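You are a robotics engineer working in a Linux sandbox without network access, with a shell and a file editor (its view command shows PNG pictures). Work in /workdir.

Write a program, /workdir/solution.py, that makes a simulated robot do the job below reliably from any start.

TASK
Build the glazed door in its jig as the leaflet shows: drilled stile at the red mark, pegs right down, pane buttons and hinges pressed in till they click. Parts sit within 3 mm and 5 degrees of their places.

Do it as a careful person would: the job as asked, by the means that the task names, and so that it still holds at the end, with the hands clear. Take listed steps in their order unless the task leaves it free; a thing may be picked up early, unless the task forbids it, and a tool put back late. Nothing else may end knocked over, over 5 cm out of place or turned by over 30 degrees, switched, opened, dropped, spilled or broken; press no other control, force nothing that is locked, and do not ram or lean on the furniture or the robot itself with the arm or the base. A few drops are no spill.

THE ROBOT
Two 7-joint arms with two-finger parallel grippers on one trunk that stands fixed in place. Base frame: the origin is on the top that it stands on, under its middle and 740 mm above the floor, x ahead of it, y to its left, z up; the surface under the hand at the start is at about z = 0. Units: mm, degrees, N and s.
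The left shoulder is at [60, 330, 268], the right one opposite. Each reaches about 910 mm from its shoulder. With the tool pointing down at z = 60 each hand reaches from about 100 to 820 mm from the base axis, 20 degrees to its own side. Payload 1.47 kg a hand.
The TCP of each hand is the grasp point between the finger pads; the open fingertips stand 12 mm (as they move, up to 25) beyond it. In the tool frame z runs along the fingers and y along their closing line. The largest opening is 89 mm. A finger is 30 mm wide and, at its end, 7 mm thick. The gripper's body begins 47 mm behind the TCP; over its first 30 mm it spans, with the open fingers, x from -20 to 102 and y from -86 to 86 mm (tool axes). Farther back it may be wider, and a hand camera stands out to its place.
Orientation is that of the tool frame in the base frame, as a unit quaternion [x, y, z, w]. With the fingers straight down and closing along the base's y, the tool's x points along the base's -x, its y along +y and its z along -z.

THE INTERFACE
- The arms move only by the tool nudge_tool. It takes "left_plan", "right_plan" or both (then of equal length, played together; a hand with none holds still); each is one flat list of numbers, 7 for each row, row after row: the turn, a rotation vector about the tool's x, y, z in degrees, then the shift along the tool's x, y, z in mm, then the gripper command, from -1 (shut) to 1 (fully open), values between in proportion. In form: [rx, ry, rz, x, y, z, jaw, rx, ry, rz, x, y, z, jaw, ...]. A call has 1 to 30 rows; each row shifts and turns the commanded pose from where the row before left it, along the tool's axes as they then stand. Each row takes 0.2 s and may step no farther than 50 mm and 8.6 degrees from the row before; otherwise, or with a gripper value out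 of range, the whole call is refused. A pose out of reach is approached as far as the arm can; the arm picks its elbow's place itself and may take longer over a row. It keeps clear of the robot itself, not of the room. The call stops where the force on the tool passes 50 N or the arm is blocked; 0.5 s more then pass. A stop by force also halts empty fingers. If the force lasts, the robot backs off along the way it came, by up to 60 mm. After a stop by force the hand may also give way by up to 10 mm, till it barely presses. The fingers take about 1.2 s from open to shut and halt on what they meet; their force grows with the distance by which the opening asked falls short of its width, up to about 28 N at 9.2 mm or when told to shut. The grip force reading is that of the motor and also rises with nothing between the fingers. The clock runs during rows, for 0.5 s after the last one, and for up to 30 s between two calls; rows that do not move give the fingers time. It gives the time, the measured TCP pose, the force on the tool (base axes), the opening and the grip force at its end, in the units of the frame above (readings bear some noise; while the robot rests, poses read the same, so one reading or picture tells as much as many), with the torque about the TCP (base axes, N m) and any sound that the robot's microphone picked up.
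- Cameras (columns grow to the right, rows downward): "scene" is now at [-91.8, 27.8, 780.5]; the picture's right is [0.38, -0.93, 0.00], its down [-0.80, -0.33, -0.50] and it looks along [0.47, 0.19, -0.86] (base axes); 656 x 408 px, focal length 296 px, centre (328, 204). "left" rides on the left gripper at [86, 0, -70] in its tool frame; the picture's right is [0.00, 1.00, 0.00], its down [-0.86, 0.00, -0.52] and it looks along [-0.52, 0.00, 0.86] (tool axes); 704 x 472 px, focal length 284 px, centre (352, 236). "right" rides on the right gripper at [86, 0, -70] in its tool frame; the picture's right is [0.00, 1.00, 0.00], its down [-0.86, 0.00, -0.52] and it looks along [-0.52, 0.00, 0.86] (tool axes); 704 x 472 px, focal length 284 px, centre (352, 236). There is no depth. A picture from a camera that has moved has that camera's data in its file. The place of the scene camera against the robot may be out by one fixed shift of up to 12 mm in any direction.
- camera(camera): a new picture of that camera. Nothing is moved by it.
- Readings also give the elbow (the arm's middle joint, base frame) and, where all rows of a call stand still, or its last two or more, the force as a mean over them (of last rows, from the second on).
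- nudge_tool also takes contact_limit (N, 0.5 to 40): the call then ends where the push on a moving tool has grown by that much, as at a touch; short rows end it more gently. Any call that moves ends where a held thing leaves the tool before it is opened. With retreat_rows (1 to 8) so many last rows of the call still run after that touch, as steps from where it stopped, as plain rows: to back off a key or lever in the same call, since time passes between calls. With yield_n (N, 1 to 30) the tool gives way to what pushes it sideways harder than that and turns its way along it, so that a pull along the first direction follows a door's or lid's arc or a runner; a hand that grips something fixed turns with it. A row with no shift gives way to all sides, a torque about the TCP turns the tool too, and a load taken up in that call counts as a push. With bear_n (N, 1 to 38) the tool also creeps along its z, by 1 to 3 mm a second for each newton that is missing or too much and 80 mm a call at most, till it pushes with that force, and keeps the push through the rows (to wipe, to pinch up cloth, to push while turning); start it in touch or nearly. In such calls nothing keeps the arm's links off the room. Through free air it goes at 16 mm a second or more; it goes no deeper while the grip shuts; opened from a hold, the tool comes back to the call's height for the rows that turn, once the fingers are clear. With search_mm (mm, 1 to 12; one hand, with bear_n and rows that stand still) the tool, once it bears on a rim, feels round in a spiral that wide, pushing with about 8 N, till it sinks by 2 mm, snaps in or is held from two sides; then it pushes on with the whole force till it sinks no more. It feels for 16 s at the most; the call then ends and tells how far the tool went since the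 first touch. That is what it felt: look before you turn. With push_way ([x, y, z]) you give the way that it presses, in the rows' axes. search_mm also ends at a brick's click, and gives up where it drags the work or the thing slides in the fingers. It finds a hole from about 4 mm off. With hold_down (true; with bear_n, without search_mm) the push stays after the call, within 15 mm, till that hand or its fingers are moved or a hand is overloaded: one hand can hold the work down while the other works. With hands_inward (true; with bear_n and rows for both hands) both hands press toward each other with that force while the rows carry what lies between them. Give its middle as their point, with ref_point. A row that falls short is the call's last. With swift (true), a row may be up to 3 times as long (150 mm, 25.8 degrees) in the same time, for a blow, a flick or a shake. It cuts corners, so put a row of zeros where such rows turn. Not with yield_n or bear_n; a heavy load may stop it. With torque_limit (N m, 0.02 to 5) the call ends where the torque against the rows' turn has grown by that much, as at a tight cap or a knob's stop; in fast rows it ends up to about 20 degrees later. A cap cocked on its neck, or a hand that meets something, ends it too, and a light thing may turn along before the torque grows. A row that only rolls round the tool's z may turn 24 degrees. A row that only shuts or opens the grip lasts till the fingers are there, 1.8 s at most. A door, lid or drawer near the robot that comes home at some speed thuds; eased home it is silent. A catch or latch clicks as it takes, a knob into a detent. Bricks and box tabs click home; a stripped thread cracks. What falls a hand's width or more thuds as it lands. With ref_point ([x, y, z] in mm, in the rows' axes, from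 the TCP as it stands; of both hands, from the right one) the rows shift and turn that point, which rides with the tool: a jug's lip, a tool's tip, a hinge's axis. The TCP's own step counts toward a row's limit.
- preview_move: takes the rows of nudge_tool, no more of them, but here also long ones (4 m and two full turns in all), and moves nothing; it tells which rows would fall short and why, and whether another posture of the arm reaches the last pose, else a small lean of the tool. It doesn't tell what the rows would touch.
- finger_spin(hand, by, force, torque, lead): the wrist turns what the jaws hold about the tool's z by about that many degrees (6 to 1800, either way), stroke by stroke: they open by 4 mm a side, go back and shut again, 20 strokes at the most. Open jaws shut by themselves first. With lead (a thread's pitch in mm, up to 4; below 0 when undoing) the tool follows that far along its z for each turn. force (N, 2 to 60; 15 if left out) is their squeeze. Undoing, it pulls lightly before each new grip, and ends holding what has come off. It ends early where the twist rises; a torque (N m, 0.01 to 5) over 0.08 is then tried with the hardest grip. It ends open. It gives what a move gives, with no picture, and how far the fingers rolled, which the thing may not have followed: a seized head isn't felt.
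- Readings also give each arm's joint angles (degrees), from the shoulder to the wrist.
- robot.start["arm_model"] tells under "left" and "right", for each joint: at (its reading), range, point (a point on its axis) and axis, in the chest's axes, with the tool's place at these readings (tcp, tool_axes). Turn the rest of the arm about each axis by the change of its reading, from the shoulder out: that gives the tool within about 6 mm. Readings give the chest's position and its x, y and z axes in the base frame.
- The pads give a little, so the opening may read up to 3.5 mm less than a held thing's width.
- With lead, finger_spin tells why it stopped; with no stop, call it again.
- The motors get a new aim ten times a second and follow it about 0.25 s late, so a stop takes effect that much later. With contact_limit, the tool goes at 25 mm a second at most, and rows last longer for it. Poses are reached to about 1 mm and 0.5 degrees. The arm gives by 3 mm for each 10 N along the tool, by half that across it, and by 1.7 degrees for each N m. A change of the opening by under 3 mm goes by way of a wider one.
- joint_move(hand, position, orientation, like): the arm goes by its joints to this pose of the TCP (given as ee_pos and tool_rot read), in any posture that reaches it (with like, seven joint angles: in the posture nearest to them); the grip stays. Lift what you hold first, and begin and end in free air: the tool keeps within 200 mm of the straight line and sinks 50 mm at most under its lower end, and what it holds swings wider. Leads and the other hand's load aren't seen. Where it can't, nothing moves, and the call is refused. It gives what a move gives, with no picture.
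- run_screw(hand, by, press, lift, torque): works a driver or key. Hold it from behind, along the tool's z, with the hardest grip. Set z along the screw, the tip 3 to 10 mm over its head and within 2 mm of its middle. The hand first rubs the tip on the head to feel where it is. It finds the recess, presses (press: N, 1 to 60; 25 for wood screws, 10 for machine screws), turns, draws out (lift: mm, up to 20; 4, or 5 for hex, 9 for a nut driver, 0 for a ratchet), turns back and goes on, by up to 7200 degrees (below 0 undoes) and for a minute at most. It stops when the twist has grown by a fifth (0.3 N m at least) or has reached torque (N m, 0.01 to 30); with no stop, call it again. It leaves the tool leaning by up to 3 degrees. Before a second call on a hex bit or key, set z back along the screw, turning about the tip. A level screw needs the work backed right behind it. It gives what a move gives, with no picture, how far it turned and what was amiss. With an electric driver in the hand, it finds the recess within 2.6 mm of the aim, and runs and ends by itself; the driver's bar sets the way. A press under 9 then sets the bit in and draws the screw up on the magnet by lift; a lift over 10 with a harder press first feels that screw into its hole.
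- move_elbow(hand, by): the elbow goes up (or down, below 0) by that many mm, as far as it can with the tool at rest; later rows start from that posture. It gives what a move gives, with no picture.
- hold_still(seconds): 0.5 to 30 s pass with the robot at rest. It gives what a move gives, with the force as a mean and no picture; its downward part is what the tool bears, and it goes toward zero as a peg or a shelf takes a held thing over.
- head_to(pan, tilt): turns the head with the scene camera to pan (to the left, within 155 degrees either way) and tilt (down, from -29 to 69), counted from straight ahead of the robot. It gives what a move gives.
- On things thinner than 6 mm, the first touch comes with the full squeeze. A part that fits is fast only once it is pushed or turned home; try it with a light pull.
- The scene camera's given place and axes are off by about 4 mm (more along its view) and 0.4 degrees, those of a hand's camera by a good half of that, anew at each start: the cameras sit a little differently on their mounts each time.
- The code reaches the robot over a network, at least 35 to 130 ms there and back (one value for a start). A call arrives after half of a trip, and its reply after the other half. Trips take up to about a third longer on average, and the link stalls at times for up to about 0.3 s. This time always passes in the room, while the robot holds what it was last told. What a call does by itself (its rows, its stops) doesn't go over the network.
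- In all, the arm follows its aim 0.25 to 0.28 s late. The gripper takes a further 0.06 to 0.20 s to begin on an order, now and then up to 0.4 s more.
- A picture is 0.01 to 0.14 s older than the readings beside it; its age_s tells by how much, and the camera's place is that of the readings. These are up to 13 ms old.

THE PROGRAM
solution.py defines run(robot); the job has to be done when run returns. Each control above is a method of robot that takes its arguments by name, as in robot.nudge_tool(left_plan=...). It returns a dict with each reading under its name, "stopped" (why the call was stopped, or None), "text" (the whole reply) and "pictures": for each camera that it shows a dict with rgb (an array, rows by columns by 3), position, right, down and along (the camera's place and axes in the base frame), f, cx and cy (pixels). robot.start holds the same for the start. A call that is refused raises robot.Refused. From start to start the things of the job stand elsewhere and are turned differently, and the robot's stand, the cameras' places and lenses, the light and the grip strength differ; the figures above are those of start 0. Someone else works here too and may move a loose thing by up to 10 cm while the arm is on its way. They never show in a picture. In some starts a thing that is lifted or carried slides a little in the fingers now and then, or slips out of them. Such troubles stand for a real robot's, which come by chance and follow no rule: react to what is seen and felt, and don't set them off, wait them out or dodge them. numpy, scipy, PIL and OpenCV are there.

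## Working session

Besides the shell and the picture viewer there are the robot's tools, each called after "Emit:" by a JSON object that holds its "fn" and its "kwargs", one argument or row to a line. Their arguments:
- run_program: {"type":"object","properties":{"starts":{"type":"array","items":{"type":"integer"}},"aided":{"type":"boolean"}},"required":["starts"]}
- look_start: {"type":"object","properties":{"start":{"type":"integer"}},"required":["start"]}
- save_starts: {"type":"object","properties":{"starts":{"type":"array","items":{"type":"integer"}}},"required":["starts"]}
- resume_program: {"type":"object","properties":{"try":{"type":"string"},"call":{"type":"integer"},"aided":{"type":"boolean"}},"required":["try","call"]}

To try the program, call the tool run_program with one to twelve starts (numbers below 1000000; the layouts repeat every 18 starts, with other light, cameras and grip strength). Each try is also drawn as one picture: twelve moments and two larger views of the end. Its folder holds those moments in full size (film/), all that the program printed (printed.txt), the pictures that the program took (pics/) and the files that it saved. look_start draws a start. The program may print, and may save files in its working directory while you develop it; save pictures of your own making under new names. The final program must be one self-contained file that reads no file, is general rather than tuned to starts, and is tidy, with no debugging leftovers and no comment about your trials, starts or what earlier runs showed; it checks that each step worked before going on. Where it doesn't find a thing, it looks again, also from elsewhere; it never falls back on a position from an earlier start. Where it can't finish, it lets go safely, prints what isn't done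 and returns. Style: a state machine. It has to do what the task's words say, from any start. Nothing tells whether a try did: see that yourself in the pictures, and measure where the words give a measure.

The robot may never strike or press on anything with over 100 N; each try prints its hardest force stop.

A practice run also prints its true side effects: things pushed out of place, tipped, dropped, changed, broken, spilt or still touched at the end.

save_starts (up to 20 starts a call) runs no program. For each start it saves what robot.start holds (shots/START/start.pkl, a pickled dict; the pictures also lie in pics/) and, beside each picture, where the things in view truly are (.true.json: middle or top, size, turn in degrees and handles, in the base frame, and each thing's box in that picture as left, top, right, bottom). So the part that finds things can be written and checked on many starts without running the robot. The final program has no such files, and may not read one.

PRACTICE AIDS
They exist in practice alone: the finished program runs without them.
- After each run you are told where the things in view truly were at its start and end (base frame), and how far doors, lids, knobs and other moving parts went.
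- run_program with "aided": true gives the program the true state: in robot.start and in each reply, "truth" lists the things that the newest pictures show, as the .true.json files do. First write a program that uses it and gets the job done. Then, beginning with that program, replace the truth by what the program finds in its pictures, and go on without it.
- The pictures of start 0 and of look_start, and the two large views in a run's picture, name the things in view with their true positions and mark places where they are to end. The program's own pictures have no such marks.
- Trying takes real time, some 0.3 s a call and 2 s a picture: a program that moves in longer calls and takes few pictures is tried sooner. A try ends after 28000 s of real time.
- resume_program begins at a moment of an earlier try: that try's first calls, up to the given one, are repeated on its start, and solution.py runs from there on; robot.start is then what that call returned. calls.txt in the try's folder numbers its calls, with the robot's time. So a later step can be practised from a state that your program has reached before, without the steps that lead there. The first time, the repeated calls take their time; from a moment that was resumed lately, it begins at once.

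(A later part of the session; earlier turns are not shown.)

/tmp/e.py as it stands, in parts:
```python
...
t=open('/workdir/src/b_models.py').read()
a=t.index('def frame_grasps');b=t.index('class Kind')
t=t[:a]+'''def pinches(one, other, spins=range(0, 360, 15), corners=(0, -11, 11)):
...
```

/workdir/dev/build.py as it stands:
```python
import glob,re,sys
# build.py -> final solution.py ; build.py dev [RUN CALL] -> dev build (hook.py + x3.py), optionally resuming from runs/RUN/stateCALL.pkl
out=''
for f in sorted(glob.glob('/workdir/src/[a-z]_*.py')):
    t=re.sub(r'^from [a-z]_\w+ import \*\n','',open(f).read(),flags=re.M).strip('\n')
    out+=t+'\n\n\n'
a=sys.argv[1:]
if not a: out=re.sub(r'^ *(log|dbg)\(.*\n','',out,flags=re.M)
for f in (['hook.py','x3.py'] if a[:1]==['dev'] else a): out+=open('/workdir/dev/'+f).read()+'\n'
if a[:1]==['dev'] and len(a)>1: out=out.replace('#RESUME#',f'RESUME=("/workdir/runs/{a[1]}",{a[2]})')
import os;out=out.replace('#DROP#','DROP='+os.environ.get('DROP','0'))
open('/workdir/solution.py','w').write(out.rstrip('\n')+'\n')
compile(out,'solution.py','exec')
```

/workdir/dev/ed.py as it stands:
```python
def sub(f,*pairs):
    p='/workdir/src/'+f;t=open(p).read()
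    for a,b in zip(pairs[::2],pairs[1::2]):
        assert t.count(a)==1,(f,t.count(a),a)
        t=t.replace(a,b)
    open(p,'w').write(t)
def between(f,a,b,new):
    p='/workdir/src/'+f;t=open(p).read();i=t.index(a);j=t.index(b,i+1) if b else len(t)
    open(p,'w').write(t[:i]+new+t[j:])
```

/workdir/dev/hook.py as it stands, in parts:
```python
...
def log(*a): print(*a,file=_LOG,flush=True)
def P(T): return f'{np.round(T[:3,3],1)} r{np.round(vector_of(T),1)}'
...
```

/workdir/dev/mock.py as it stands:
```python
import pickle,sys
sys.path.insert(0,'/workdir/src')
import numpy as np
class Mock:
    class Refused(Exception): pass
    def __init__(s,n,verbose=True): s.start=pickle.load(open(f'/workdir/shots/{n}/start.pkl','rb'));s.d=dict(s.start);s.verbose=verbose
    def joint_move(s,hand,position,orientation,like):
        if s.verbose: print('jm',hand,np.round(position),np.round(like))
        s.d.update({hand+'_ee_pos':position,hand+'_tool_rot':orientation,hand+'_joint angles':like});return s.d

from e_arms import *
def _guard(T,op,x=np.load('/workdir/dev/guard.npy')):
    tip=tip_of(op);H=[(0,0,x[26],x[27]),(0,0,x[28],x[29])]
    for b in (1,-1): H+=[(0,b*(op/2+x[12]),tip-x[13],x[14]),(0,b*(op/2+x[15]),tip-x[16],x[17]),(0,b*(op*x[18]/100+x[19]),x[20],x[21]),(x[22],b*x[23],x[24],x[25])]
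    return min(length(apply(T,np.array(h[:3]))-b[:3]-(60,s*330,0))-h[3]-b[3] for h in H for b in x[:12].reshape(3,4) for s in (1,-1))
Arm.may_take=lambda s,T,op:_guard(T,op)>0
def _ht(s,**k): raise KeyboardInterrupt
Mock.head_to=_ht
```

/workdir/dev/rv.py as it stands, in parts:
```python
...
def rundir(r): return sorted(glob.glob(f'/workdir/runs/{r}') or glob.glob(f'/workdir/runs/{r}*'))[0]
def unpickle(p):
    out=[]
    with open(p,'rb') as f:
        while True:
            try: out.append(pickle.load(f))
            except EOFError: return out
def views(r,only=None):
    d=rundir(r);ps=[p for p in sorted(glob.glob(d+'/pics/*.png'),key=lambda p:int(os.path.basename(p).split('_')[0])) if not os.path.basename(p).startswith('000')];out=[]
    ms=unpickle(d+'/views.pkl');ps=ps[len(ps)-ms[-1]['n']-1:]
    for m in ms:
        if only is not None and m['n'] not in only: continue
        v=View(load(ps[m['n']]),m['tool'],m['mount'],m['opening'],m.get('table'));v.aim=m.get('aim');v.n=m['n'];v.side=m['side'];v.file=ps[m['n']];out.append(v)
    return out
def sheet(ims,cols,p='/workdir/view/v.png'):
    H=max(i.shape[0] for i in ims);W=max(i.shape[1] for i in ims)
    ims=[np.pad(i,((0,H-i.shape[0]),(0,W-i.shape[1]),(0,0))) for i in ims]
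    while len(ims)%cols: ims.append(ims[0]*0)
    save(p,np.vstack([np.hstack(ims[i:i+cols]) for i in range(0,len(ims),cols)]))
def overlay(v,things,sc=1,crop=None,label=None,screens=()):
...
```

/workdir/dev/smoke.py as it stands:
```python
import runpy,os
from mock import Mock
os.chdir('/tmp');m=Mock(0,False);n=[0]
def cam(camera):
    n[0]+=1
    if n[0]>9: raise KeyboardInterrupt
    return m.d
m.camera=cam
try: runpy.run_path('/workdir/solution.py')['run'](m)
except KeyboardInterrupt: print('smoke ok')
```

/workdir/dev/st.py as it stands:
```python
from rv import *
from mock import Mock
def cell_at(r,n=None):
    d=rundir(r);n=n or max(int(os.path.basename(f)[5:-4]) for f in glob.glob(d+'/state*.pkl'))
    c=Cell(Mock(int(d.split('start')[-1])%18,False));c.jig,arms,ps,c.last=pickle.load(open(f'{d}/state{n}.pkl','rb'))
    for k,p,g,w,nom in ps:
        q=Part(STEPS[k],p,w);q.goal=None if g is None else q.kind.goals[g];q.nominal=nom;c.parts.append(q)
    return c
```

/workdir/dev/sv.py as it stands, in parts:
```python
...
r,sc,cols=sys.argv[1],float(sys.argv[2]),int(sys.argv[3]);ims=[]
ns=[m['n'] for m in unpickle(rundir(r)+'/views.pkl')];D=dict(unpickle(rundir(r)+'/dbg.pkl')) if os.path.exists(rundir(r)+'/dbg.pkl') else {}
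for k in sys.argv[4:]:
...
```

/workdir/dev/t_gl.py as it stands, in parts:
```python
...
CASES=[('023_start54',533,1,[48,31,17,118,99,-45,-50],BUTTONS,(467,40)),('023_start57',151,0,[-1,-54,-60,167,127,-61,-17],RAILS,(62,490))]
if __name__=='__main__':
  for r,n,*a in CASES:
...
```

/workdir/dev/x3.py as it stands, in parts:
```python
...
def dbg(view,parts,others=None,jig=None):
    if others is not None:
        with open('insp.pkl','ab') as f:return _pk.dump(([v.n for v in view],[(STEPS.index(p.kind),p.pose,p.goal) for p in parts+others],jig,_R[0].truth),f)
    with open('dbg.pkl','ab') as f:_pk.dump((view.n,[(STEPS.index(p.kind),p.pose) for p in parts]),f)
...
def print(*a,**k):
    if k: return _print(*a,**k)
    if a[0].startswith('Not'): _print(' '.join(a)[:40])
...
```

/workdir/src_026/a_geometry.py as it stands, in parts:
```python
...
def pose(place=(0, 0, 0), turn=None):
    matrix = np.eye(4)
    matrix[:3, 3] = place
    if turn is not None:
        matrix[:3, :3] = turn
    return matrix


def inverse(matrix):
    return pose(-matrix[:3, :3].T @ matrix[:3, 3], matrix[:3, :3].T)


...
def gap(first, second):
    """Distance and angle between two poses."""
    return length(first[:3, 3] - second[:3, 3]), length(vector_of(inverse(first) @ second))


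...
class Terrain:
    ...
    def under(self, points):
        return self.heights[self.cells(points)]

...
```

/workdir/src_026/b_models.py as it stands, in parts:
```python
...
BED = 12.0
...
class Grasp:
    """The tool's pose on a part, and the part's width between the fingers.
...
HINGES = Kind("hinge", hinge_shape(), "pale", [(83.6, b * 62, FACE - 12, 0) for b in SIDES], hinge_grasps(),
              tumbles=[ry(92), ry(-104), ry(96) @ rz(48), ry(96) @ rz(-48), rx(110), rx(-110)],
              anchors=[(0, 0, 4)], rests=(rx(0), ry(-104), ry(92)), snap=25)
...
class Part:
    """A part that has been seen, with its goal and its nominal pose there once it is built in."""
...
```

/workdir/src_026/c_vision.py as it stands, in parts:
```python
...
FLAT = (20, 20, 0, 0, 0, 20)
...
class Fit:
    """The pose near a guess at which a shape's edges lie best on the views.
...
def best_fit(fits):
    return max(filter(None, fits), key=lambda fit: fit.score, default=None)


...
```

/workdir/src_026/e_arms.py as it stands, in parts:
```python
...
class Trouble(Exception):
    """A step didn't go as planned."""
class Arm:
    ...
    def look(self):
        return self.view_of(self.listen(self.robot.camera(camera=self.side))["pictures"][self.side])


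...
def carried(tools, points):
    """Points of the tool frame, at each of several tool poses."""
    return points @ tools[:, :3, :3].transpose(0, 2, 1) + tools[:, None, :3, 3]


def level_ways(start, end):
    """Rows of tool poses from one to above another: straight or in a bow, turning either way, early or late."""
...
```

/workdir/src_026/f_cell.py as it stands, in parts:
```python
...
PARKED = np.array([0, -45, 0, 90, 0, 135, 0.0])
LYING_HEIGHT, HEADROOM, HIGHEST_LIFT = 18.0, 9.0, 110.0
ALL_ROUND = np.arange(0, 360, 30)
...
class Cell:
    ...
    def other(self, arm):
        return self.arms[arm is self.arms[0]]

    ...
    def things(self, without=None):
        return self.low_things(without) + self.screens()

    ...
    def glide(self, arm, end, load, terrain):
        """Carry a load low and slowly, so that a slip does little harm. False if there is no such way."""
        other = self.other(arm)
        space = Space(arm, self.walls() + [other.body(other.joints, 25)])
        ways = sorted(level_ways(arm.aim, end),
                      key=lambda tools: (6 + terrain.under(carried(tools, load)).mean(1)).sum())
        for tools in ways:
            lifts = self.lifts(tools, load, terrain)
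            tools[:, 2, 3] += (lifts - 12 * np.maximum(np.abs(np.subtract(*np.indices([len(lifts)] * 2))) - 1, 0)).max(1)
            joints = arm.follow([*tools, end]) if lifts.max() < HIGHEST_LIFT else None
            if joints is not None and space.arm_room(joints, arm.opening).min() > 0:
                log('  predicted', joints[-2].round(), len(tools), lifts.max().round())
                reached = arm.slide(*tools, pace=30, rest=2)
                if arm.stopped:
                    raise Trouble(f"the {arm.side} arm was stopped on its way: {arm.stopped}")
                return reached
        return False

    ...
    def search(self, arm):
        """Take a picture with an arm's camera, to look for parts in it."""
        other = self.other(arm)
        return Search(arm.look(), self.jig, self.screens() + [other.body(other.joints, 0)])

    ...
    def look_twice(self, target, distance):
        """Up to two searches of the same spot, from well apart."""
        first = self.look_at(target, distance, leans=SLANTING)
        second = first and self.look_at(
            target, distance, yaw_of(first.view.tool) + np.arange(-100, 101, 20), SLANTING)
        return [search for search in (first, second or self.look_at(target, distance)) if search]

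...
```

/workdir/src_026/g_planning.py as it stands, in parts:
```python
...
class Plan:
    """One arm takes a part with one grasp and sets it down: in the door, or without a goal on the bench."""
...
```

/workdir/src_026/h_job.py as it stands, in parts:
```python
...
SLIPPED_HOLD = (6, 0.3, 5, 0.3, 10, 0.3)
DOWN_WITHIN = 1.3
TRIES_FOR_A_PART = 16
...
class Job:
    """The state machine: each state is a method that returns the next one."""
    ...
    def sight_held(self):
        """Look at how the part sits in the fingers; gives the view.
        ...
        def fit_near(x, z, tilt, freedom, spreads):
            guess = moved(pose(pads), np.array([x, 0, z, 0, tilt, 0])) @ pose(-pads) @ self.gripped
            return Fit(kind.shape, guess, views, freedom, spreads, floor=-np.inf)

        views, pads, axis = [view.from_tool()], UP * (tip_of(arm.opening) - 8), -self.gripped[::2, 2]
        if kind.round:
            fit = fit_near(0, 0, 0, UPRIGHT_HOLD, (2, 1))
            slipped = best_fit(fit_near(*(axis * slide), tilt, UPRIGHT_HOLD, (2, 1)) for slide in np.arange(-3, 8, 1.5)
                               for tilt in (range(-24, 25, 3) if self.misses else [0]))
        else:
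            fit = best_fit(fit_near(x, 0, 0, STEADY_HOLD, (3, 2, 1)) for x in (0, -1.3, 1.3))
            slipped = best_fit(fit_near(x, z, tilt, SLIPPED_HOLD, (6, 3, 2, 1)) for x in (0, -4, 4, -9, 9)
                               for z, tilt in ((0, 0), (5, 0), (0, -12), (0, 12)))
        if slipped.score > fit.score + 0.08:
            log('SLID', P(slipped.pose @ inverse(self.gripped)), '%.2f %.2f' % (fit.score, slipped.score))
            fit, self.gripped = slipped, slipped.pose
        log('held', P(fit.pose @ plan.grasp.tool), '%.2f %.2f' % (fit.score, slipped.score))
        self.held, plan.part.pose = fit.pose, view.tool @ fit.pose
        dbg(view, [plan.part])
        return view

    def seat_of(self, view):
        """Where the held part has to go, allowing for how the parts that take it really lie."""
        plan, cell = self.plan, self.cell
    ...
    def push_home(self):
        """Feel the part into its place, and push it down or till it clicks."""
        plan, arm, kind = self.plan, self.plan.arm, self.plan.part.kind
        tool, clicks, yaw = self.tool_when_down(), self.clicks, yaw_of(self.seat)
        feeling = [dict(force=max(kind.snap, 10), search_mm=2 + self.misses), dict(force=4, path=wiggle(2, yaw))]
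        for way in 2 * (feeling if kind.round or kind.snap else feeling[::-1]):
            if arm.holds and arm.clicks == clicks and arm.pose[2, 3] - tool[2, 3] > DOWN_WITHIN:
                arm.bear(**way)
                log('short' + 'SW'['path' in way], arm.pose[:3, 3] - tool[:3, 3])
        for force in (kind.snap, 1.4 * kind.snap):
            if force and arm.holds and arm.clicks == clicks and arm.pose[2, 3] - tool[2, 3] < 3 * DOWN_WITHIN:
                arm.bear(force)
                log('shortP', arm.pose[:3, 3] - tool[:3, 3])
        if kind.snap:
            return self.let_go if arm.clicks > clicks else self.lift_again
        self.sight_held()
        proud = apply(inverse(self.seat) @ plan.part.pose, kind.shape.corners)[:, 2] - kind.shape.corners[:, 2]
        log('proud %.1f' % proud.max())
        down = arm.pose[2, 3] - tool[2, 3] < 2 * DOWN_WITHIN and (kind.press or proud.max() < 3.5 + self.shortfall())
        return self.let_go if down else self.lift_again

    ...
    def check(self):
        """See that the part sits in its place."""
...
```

```bash
cd /workdir/dev; python3 - <<'EOF'
from ed import *
sub('f_cell.py','18.0, 9.0, 110.0','18.0, 10.0, 110.0','''        ways = sorted(level_ways(arm.aim, end),
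                      key=lambda tools: (6 + terrain.under(carried(tools, load)).mean(1)).sum())
        for tools in ways:
            lifts = self.lifts(tools, load, terrain)
            tools[:, 2, 3] += (lifts - 12 * np.maximum(np.abs(np.subtract(*np.indices([len(lifts)] * 2))) - 1, 0)).max(1)
''','''
        def risk(tools):
            return (6 + terrain.under(carried(tools, load)).mean(1)).sum() + 3 * self.lifts(tools, load, terrain).max()

        for tools in sorted(level_ways(arm.aim, end), key=risk):
            lifts, apart = self.lifts(tools, load, terrain), np.abs(np.subtract(*np.indices([len(tools)] * 2)))
            humps = np.clip(lifts - lifts[[0, -1]].max(), 0, HEADROOM)
            tools[:, 2, 3] += (lifts + humps - 12 * np.maximum(apart - 1, 0)).max(1)
''')
sub('h_job.py','''                               for z, tilt in ((0, 0), (5, 0), (0, -12), (0, 12)))
''','''                               for z, tilt in ((0, 0), (5, 0), (0, -12), (0, 12)))
            if slipped.score < 0.5:
                slipped = best_fit([slipped] + [fit_near(x, z, tilt, SLIPPED_HOLD, (6, 3, 2, 1))
                                                for x, z in ((0, 0), (8, 0), (-8, 0), (0, 8))
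                                                for tilt in (25, -25, 40, -40, 55, -55, 70, -70)])
''','''        dbg(view, [plan.part])
        return view
''','''        dbg(view, [plan.part])
        if gap(inverse(self.held), plan.grasp.tool)[1] > MOST_TURN_IN_HAND:
            raise Trouble(f"the {kind.name} has turned in the fingers")
        return view
''','DOWN_WITHIN = 1.3','MOST_TURN_IN_HAND = 25.0\nDOWN_WITHIN = 1.3',
'''            if force and arm.holds and arm.clicks == clicks and arm.pose[2, 3] - tool[2, 3] < 3 * DOWN_WITHIN:''',
'''            if force and arm.holds and arm.clicks == clicks and -2 < (arm.pose - tool)[2, 3] / DOWN_WITHIN < 3:''')
EOF
cat > t_held.py <<'EOF'
from st import *
import types,time
def replay(r,ns,kind,grasp=None):
    D={d[0]:d[1][0][1] for d in unpickle(rundir(r)+'/dbg.pkl')};vs=views(r,ns);out=[]
    job=Job.__new__(Job);job.misses=0;job.gripped=inverse(vs[0].tool)@D[ns[0]]
    for v in vs:
        arm=types.SimpleNamespace(holds=True,opening=v.opening if hasattr(v,'opening') else 15,look=lambda:v)
        job.plan=Plan(arm,Part(kind,pose()),Grasp(inverse(job.gripped),arm.opening),None,None,None,0);t=time.time()
        builtins.log=lambda *a:print(*a,end=' ')
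        try: job.sight_held()
        except Trouble as e: print(e,end=' ')
        print('%.1fs'%(time.time()-t));out.append(overlay(v,[(kind.shape,job.plan.part.pose)],1,(250,130,450,400),str(v.n)))
    return out
if __name__=='__main__': sheet(replay('026_start69',[151,152,153,154,155],HINGES),5)
EOF
OMP_NUM_THREADS=1 python3 t_held.py | tr -s ' '
```

```text
held [-0.1 0.1 0. ] r[0.1 0.1 0. ] 0.66 0.66 0.3s
SLID [5.3 0.1 7. ] r[ 0.1 -44.8 0. ] 0.23 0.54 held [5.3 0.1 7. ] r[ 0.1 -44.8 0. ] 0.54 0.54 the hinge has turned in the fingers 0.8s
SLID [-4.2 -0.2 2.1] r[-0. 1.2 -0.1] 0.49 0.61 held [-4.2 -0.2 2.1] r[-0. 1.2 -0.1] 0.61 0.61 0.2s
SLID [-6.7 0. 5. ] r[ 0. -6.8 -0. ] 0.18 0.74 held [-6.7 0. 5. ] r[ 0. -6.8 -0. ] 0.74 0.74 0.3s
held [-1.3 0.1 0.3] r[ 0.1 -0.4 -0. ] 0.65 0.65 0.3s
```

View /workdir/view/v.png

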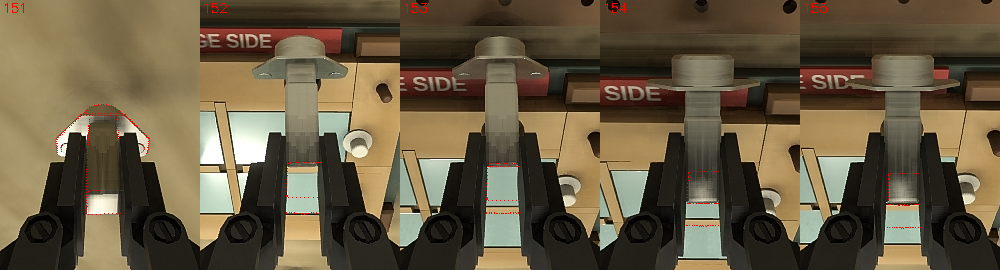

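```bash
cd /workdir; sed -n '/^class Fit/,/^def gauge/p' src/c_vision.py
```

```text
class Fit:
    """The pose near a guess at which a shape's edges lie best on the views.

    freedom tells how far the guess may be off in x, y, z and about them; score is the part of
    the edges in view that the pictures bear out, share the most of them that one view shows.
    """

    def __init__(self, shape, guess, views, freedom=FLAT, spreads=(3, 2, 1), screens=(), floor=1.0):
        self.pose, self.score, self.share = guess, 0.0, 0.0
        freedom, change = np.array(freedom, float), np.zeros(6)
        for spread in spreads:
            traces = traces_of(views, shape, self.pose, screens, floor)
            if not traces:
                return
            for _ in range(3):
                points, rates, misses, weights = map(np.concatenate, zip(
                    *(trace.compare(self.pose, spread) for trace in traces)))
                rows = motion_rates(points, rates, self.pose[:3, 3]) * freedom
                weighted = rows.T * weights / spread ** 2
                change += np.linalg.solve(weighted @ rows + np.eye(6), weighted @ misses - change)
                self.pose = moved(guess, change * freedom)
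        self.score = np.concatenate([trace.compare(self.pose, 2)[3] for trace in traces]).mean()
        self.share = max(trace.share for trace in traces)


def best_fit(fits):
    return max(filter(None, fits), key=lambda fit: fit.score, default=None)


def gauge(views, jig, jig_is_rough):
```

```bash
cd /workdir/dev; python3 - <<'EOF'
from ed import *
between('h_job.py','            slipped = best_fit(fit_near(x, z, tilt, SLIPPED_HOLD','        if slipped.score > fit.score + 0.08',
'''            guesses = [(x, *rest) for x in (0, -4, 4, -9, 9) for rest in ((0, 0), (5, 0), (0, -12), (0, 12))]
            if fit.score < 0.4:
                guesses += itertools.product((0, -8, 8), (0, 8), (25, -25, 40, -40, 55, -55, 70, -70))
            slipped = max((fit_near(*guess, SLIPPED_HOLD, (6, 3, 2, 1)) for guess in guesses),
                          key=lambda other: other.score * np.sqrt(other.share))
''')
EOF
OMP_NUM_THREADS=1 python3 t_held.py | tr -s ' '
```

```text
held [-0.1 0.1 0. ] r[0.1 0.1 0. ] 0.66 0.66 0.4s
SLID [-27.3 -0.1 18.7] r[-0.1 54.9 0.2] 0.23 0.53 held [-27.3 -0.1 18.7] r[-0.1 54.9 0.2] 0.53 0.53 the hinge has turned in the fingers 1.0s
held [-0.5 0.1 -0. ] r[-0. 1.1 0.1] 0.49 0.51 0.3s
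SLID [ 4. -0.1 -2.2] r[-0.1 16.6 0.1] 0.39 0.53 held [ 4. -0.1 -2.2] r[-0.1 16.6 0.1] 0.53 0.53 1.1s
held [-0.1 -0. 0. ] r[-0. 0.2 0. ] 0.53 0.60 0.4s
```

View /workdir/view/v.png

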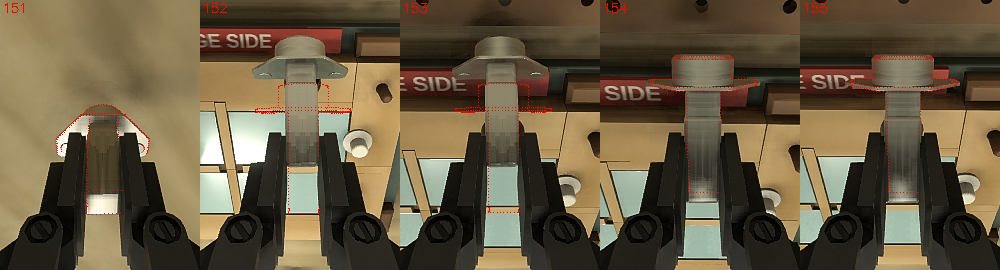

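```bash
cd /workdir/dev; cat > stats.py <<'EOF'
import glob,re,numpy as np,collections,sys
num=lambda s:[float(x) for x in re.findall(r'-?\d+\.?\d*',s)]
S=collections.defaultdict(list);W=collections.defaultdict(list);T=collections.defaultdict(list);G=[]
for f in sorted(glob.glob(f'/workdir/runs/{sys.argv[1]}_*/log.txt')):
    st=k='';top=None
    for l in open(f):
        w=l.split()
        if w[0]=='STATE':
            st=w[1]
            if st=='approach': k=re.search(r'\d+ (.*) (left|right)',l).group(1).split()[-1]
        if w[0]=='top': top=float(w[1])
        if w[0]=='PLACED':
            v=num(l);S[k].append((np.hypot(*v[:2]),abs(v[5]),v[6],v[7]))
            if k in('peg','pane'): T[k].append(top)
        if w[0]=='sight': W[k+st[0]].append(float(w[-1]))
        if w[0]=='GAUGE': G.append(num(l)[6])
for k in S: a=np.array(S[k]);print(k,len(a),'gap',np.sort(a[:,0])[-2:].round(1),'yaw',np.sort(a[:,1])[-2:],'score',np.sort(a[:,2])[:3],'share',a[:,3].min(),'sight',np.sort(W[k+'a'])[:2],np.sort(W[k+'p'])[:2])
print({k:(round(min(v),1),round(max(v),1)) for k,v in T.items()},'gauge',np.sort(G)[:3].round(2))
EOF
python3 stats.py '02[36]'; grep -n "JIG_SCORE" ../src/c_vision.py | head -1
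```

```text
stile 42 gap [1.  1.3] yaw [0.3 0.3] score [0.76 0.77 0.78] share 0.68 sight [2.05 2.09] [1.91 1.92]
rail 42 gap [1.2 1.3] yaw [0.2 0.3] score [0.73 0.8  0.8 ] share 0.74 sight [2.02 2.03] [1.84 2.05]
peg 84 gap [1.2 1.3] yaw [1.2 2. ] score [0.58 0.59 0.59] share 0.63 sight [1.99 2.01] [2.06 2.07]
bar 42 gap [1.5 1.5] yaw [0.4 0.6] score [0.63 0.74 0.74] share 0.9 sight [2.12 2.16] [2.01 2.03]
pane 82 gap [1.4 1.6] yaw [1.  1.3] score [0.59 0.64 0.65] share 0.46 sight [1.88 1.99] [1.67 1.71]
button 80 gap [1.2 1.2] yaw [4.6 5. ] score [0.56 0.6  0.62] share 0.94 sight [1.81 1.82] [1.53 1.61]
hinge 40 gap [1.3 1.5] yaw [2.7 3.1] score [0.41 0.44 0.45] share 0.76 sight [1.57 1.6 ] [1.26 1.44]
{'peg': (-0.6, -0.0), 'pane': (-0.3, 1.2)} gauge [0.65 0.66 0.67]
6:JIG_SCORE = 0.5
```

```bash
cd /workdir/dev; python3 - <<'EOF'
from ed import *
between('h_job.py','    def check(self)','        self.failed, self.tries = [], 0',
'''    def check(self):
        """See that the part sits in its place, if need be from elsewhere. One that has clicked is fast anyway."""
        plan, part, cell = self.plan, self.plan.part, self.cell
        for again in (False, True):
            views = [search.view for search in cell.look_twice(part.middle, 220)] if again else [plan.arm.look()]
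            fit = Fit(part.kind.shape, self.seat, views, FLAT, (3, 2, 1), cell.things(part), BED + 1)
            if fit.score > 0.35 and gap(fit.pose, plan.put.place)[0] < 2.8:
                break
            log('RECHECK', P(inverse(plan.put.place) @ fit.pose), '%.2f %.2f' % (fit.score, fit.share))
            if again and not part.kind.snap:
                raise Trouble(f"the {part.kind.name} doesn't sit in its place")
        log('PLACED', part.kind.name, P(inverse(plan.put.place) @ fit.pose), '%.2f %.2f' % (fit.score, fit.share))
        part.pose, part.goal, part.nominal = fit.pose, plan.goal, plan.put.place
''')
EOF
cd ..; grep -B2 "PLACED hinge" runs/02[36]*/log.txt | grep -v "pic err\|^--" | paste - - | sed -E 's/runs.(.*)\/log.txt- *(#[0-9]+).*PLACED hinge/\1 \2/' | tr -s ' ' | awk '{y=$0; sub(/.*r\[/,"",y); sub(/\].*/,"",y); n=split(y,a," "); print (a[n]<0?-a[n]:a[n]), $0}' | sort -rn | head -4
cat > solution.py <<'EOF'
def run(robot):
    for cam in ('left','right'):
        print([(t['centre'],t['yaw']) for t in robot.camera(camera=cam)['truth'] if 'cup hinge' in t['name']])
EOF
```

```text
3.1 026_start65 #744 [-0.4 0.5 0. ] r[0. 0. 3.1] 0.44 0.82
2.7 026_start67 #537 [-0.4 0.2 0. ] r[ 0. 0. -2.7] 0.48 0.82
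2.3 026_start71 #562 [0.1 0.5 0. ] r[ 0. 0. -2.3] 0.57 0.81
1.8 023_start58 #588 [0.3 0.2 0. ] r[0. 0. 1.8] 0.53 0.81
```

```bash
cd /workdir; cat > solution.py <<'EOF'
def run(robot):
    for tilt in range(36,18,-2):
        robot.head_to(pan=0,tilt=tilt)
        h=[(t['centre'],t['yaw'],t.get('tilt')) for t in robot.camera(camera='scene')['truth'] if 'cup hinge' in t['name']]
        if len(h)==2: return print(tilt,h)
EOF
```

```text
(no output)
```

Emit:
{"fn": "resume_program", "kwargs": {
  "try": "026_start65",
  "call": 745,
  "aided": true
}}

```text
start 65: the program ran to its end; ended at 851 s after 18 calls; force stops 0; side effects: none; picture: runs/027_start65/film.png
truly, at the start (base frame, mm): drilled hinge stile middle [288.0, 283.0, 9.0], turned 180.0 degrees; plain stile middle [295.0, 353.0, 9.0], turned 3.0 degrees; door rail middle [291.0, 428.0, 9.0], turned 1.0 degrees; door rail middle [162.0, 512.0, 9.0], turned 12.0 degrees; long glazing bar middle [354.0, -267.0, 9.0], turned -85.0 degrees; short glazing bar middle [458.0, -282.0, 9.0], turned 128.0 degrees; corner peg middle [440.0, 207.0, 21.0], turned -90.0 degrees; frosted pane middle [202.0, -194.0, 16.0], turned -93.0 degrees; corner peg middle [440.0, 165.0, 21.0], turned -90.0 degrees; frosted pane middle [197.0, -318.0, 16.0], turned -87.0 degrees; corner peg middle [440.0, 123.0, 21.0], turned -90.0 degrees; frosted pane middle [279.0, -189.0, 16.0], turned -90.0 degrees; corner peg middle [440.0, 81.0, 21.0], turned -90.0 degrees; frosted pane middle [282.0, -320.0, 16.0], turned -90.0 degrees; pane button middle [440.0, 39.0, 17.0], turned -90.0 degrees; pane button middle [440.0, -3.0, 17.0], turned -90.0 degrees
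truly, at the end (base frame, mm): drilled hinge stile middle [357.0, 61.0, 21.0], turned -90.0 degrees; plain stile middle [203.0, 60.0, 21.0], turned 90.0 degrees; door rail middle [280.0, 178.0, 21.0], turned 0.0 degrees; door rail middle [280.0, -57.0, 21.0], turned -180.0 degrees; long glazing bar middle [280.0, 60.0, 21.0], turned -90.0 degrees; short glazing bar middle [280.0, 60.0, 21.0], turned -180.0 degrees; corner peg middle [200.0, 180.0, 29.0], turned -101.0 degrees; frosted pane middle [312.0, 8.0, 27.0], turned -90.0 degrees; corner peg middle [360.0, 180.0, 29.0], turned -79.0 degrees; frosted pane middle [247.0, 7.0, 27.0], turned 90.0 degrees; corner peg middle [200.0, -60.0, 29.0], turned -102.0 degrees; frosted pane middle [312.0, 113.0, 27.0], turned -90.0 degrees; corner peg middle [360.0, -60.0, 29.0], turned -101.0 degrees; frosted pane middle [249.0, 112.0, 27.0], turned -91.0 degrees; pane button middle [312.0, 168.0, 33.0], turned -75.0 degrees; pane button middle [248.0, 167.0, 33.0], turned -76.0 degrees
```

```bash
cd /workdir; cat > solution.py <<'EOF'
def run(robot):
    robot.joint_move(hand='right',position=[400,0,300],orientation=[0,1,0,0])
    robot.joint_move(hand='right',position=[440,60,140],orientation=[0,1,0,0])
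    t=robot.camera(camera='right')['truth']
    print(len(t),[(t['centre'],t['yaw'],t.get('tilt')) for t in t if 'cup hinge' in t['name']])
EOF
```

```text
(no output)
```

Emit:
{"fn": "resume_program", "kwargs": {
  "try": "026_start65",
  "call": 745,
  "aided": true
}}

```text
start 65: the program ran to its end; ended at 845 s after 3 calls; force stops 0; side effects: none; picture: runs/028_start65/film.png
truly, at the start (base frame, mm): drilled hinge stile middle [288.0, 283.0, 9.0], turned 180.0 degrees; plain stile middle [295.0, 353.0, 9.0], turned 3.0 degrees; door rail middle [291.0, 428.0, 9.0], turned 1.0 degrees; door rail middle [162.0, 512.0, 9.0], turned 12.0 degrees; long glazing bar middle [354.0, -267.0, 9.0], turned -85.0 degrees; short glazing bar middle [458.0, -282.0, 9.0], turned 128.0 degrees; corner peg middle [440.0, 207.0, 21.0], turned -90.0 degrees; frosted pane middle [202.0, -194.0, 16.0], turned -93.0 degrees; corner peg middle [440.0, 165.0, 21.0], turned -90.0 degrees; frosted pane middle [197.0, -318.0, 16.0], turned -87.0 degrees; corner peg middle [440.0, 123.0, 21.0], turned -90.0 degrees; frosted pane middle [279.0, -189.0, 16.0], turned -90.0 degrees; corner peg middle [440.0, 81.0, 21.0], turned -90.0 degrees; frosted pane middle [282.0, -320.0, 16.0], turned -90.0 degrees; pane button middle [440.0, 39.0, 17.0], turned -90.0 degrees; pane button middle [440.0, -3.0, 17.0], turned -90.0 degrees
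truly, at the end (base frame, mm): drilled hinge stile middle [357.0, 61.0, 21.0], turned -90.0 degrees; plain stile middle [203.0, 60.0, 21.0], turned 90.0 degrees; door rail middle [280.0, 178.0, 21.0], turned 0.0 degrees; door rail middle [280.0, -57.0, 21.0], turned -180.0 degrees; long glazing bar middle [280.0, 60.0, 21.0], turned -90.0 degrees; short glazing bar middle [280.0, 60.0, 21.0], turned -180.0 degrees; frosted pane middle [312.0, 8.0, 27.0], turned -90.0 degrees; corner peg middle [360.0, 180.0, 29.0], turned -79.0 degrees; frosted pane middle [247.0, 7.0, 27.0], turned 90.0 degrees; frosted pane middle [312.0, 113.0, 27.0], turned -90.0 degrees; corner peg middle [360.0, -60.0, 29.0], turned -101.0 degrees; frosted pane middle [249.0, 112.0, 27.0], turned -91.0 degrees; pane button middle [312.0, 168.0, 33.0], turned -75.0 degrees; pane button middle [248.0, 167.0, 33.0], turned -76.0 degrees; pane button middle [248.0, -47.0, 33.0], turned -105.0 degrees; pane button middle [312.0, -47.0, 33.0], turned -27.0 degrees
16 []
```

```bash
cd /workdir && wc -l src/*.py && python3 dev/build.py dev && OMP_NUM_THREADS=1 python3 dev/smoke.py 2>&1 | tail -5; cat dev/tl.sh; diff -r src src_026 | head -120
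```

```text
   268 src/a_geometry.py
   280 src/b_models.py
   195 src/c_vision.py
   203 src/d_finding.py
   324 src/e_arms.py
   231 src/f_cell.py
   143 src/g_planning.py
   385 src/h_job.py
  2029 total
smoke ok
for d in /workdir/runs/$1_*; do echo "${d##*start} n=$(grep -c PLACED $d/log.txt) snap=$(grep -c -i 'snap' $d/log.txt) ref=$(grep -c REFUSED $d/log.txt) ng=$(grep -c NOGLIDE $d/log.txt) la=$(grep -c lift_again $d/log.txt) $(awk '/^STATE approach/{p=$4" "$5} /^TROUBLE/{print p": "$0}' $d/log.txt | sed -E 's/ (left|right):/:/; s/TROUBLE (the )?//; s/: .*arm was stopped on its way.*(left the tool|leaves).*/: SLIP/; s/: [a-z ]* (isn.t|doesn.t)/: \1/' | cut -c1-${2:-44} | uniq -c | sed 's/^ *1 //; s/^ *//' | tr '\n' ';')"; done
diff -r src/f_cell.py src_026/f_cell.py
6c6
< LYING_HEIGHT, HEADROOM, HIGHEST_LIFT = 18.0, 10.0, 110.0
---
> LYING_HEIGHT, HEADROOM, HIGHEST_LIFT = 18.0, 9.0, 110.0
67,74c67,71
< 
<         def risk(tools):
<             return (6 + terrain.under(carried(tools, load)).mean(1)).sum() + 3 * self.lifts(tools, load, terrain).max()
< 
<         for tools in sorted(level_ways(arm.aim, end), key=risk):
<             lifts, apart = self.lifts(tools, load, terrain), np.abs(np.subtract(*np.indices([len(tools)] * 2)))
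<             humps = np.clip(lifts - lifts[[0, -1]].max(), 0, HEADROOM)
<             tools[:, 2, 3] += (lifts + humps - 12 * np.maximum(apart - 1, 0)).max(1)
---
>         ways = sorted(level_ways(arm.aim, end),
>                       key=lambda tools: (6 + terrain.under(carried(tools, load)).mean(1)).sum())
>         for tools in ways:
>             lifts = self.lifts(tools, load, terrain)
>             tools[:, 2, 3] += (lifts - 12 * np.maximum(np.abs(np.subtract(*np.indices([len(lifts)] * 2))) - 1, 0)).max(1)
diff -r src/h_job.py src_026/h_job.py
7d6
< MOST_TURN_IN_HAND = 25.0
112,116c111,112
<             guesses = [(x, *rest) for x in (0, -4, 4, -9, 9) for rest in ((0, 0), (5, 0), (0, -12), (0, 12))]
<             if fit.score < 0.4:
<                 guesses += itertools.product((0, -8, 8), (0, 8), (25, -25, 40, -40, 55, -55, 70, -70))
<             slipped = max((fit_near(*guess, SLIPPED_HOLD, (6, 3, 2, 1)) for guess in guesses),
<                           key=lambda other: other.score * np.sqrt(other.share))
---
>             slipped = best_fit(fit_near(x, z, tilt, SLIPPED_HOLD, (6, 3, 2, 1)) for x in (0, -4, 4, -9, 9)
>                                for z, tilt in ((0, 0), (5, 0), (0, -12), (0, 12)))
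123,124d118
<         if gap(inverse(self.held), plan.grasp.tool)[1] > MOST_TURN_IN_HAND:
<             raise Trouble(f"the {kind.name} has turned in the fingers")
272c266
<             if force and arm.holds and arm.clicks == clicks and -2 < (arm.pose - tool)[2, 3] / DOWN_WITHIN < 3:
---
>             if force and arm.holds and arm.clicks == clicks and arm.pose[2, 3] - tool[2, 3] < 3 * DOWN_WITHIN:
324,333c318,321
<         """See that the part sits in its place, if need be from elsewhere. One that has clicked is fast anyway."""
<         plan, part, cell = self.plan, self.plan.part, self.cell
<         for again in (False, True):
<             views = [search.view for search in cell.look_twice(part.middle, 220)] if again else [plan.arm.look()]
<             fit = Fit(part.kind.shape, self.seat, views, FLAT, (3, 2, 1), cell.things(part), BED + 1)
<             if fit.score > 0.35 and gap(fit.pose, plan.put.place)[0] < 2.8:
<                 break
<             log('RECHECK', P(inverse(plan.put.place) @ fit.pose), '%.2f %.2f' % (fit.score, fit.share))
<             if again and not part.kind.snap:
<                 raise Trouble(f"the {part.kind.name} doesn't sit in its place")
---
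>         """See that the part sits in its place."""
>         plan, part = self.plan, self.plan.part
>         view = plan.arm.look()
>         fit = Fit(part.kind.shape, self.seat, [view], FLAT, (3, 2, 1), self.cell.things(part), BED + 1)
334a323,325
>         dbg(view, [part])
>         if fit.score < 0.35 or gap(fit.pose, plan.put.place)[0] > 2.8:
>             raise Trouble(f"the {part.kind.name} doesn't sit in its place")
```

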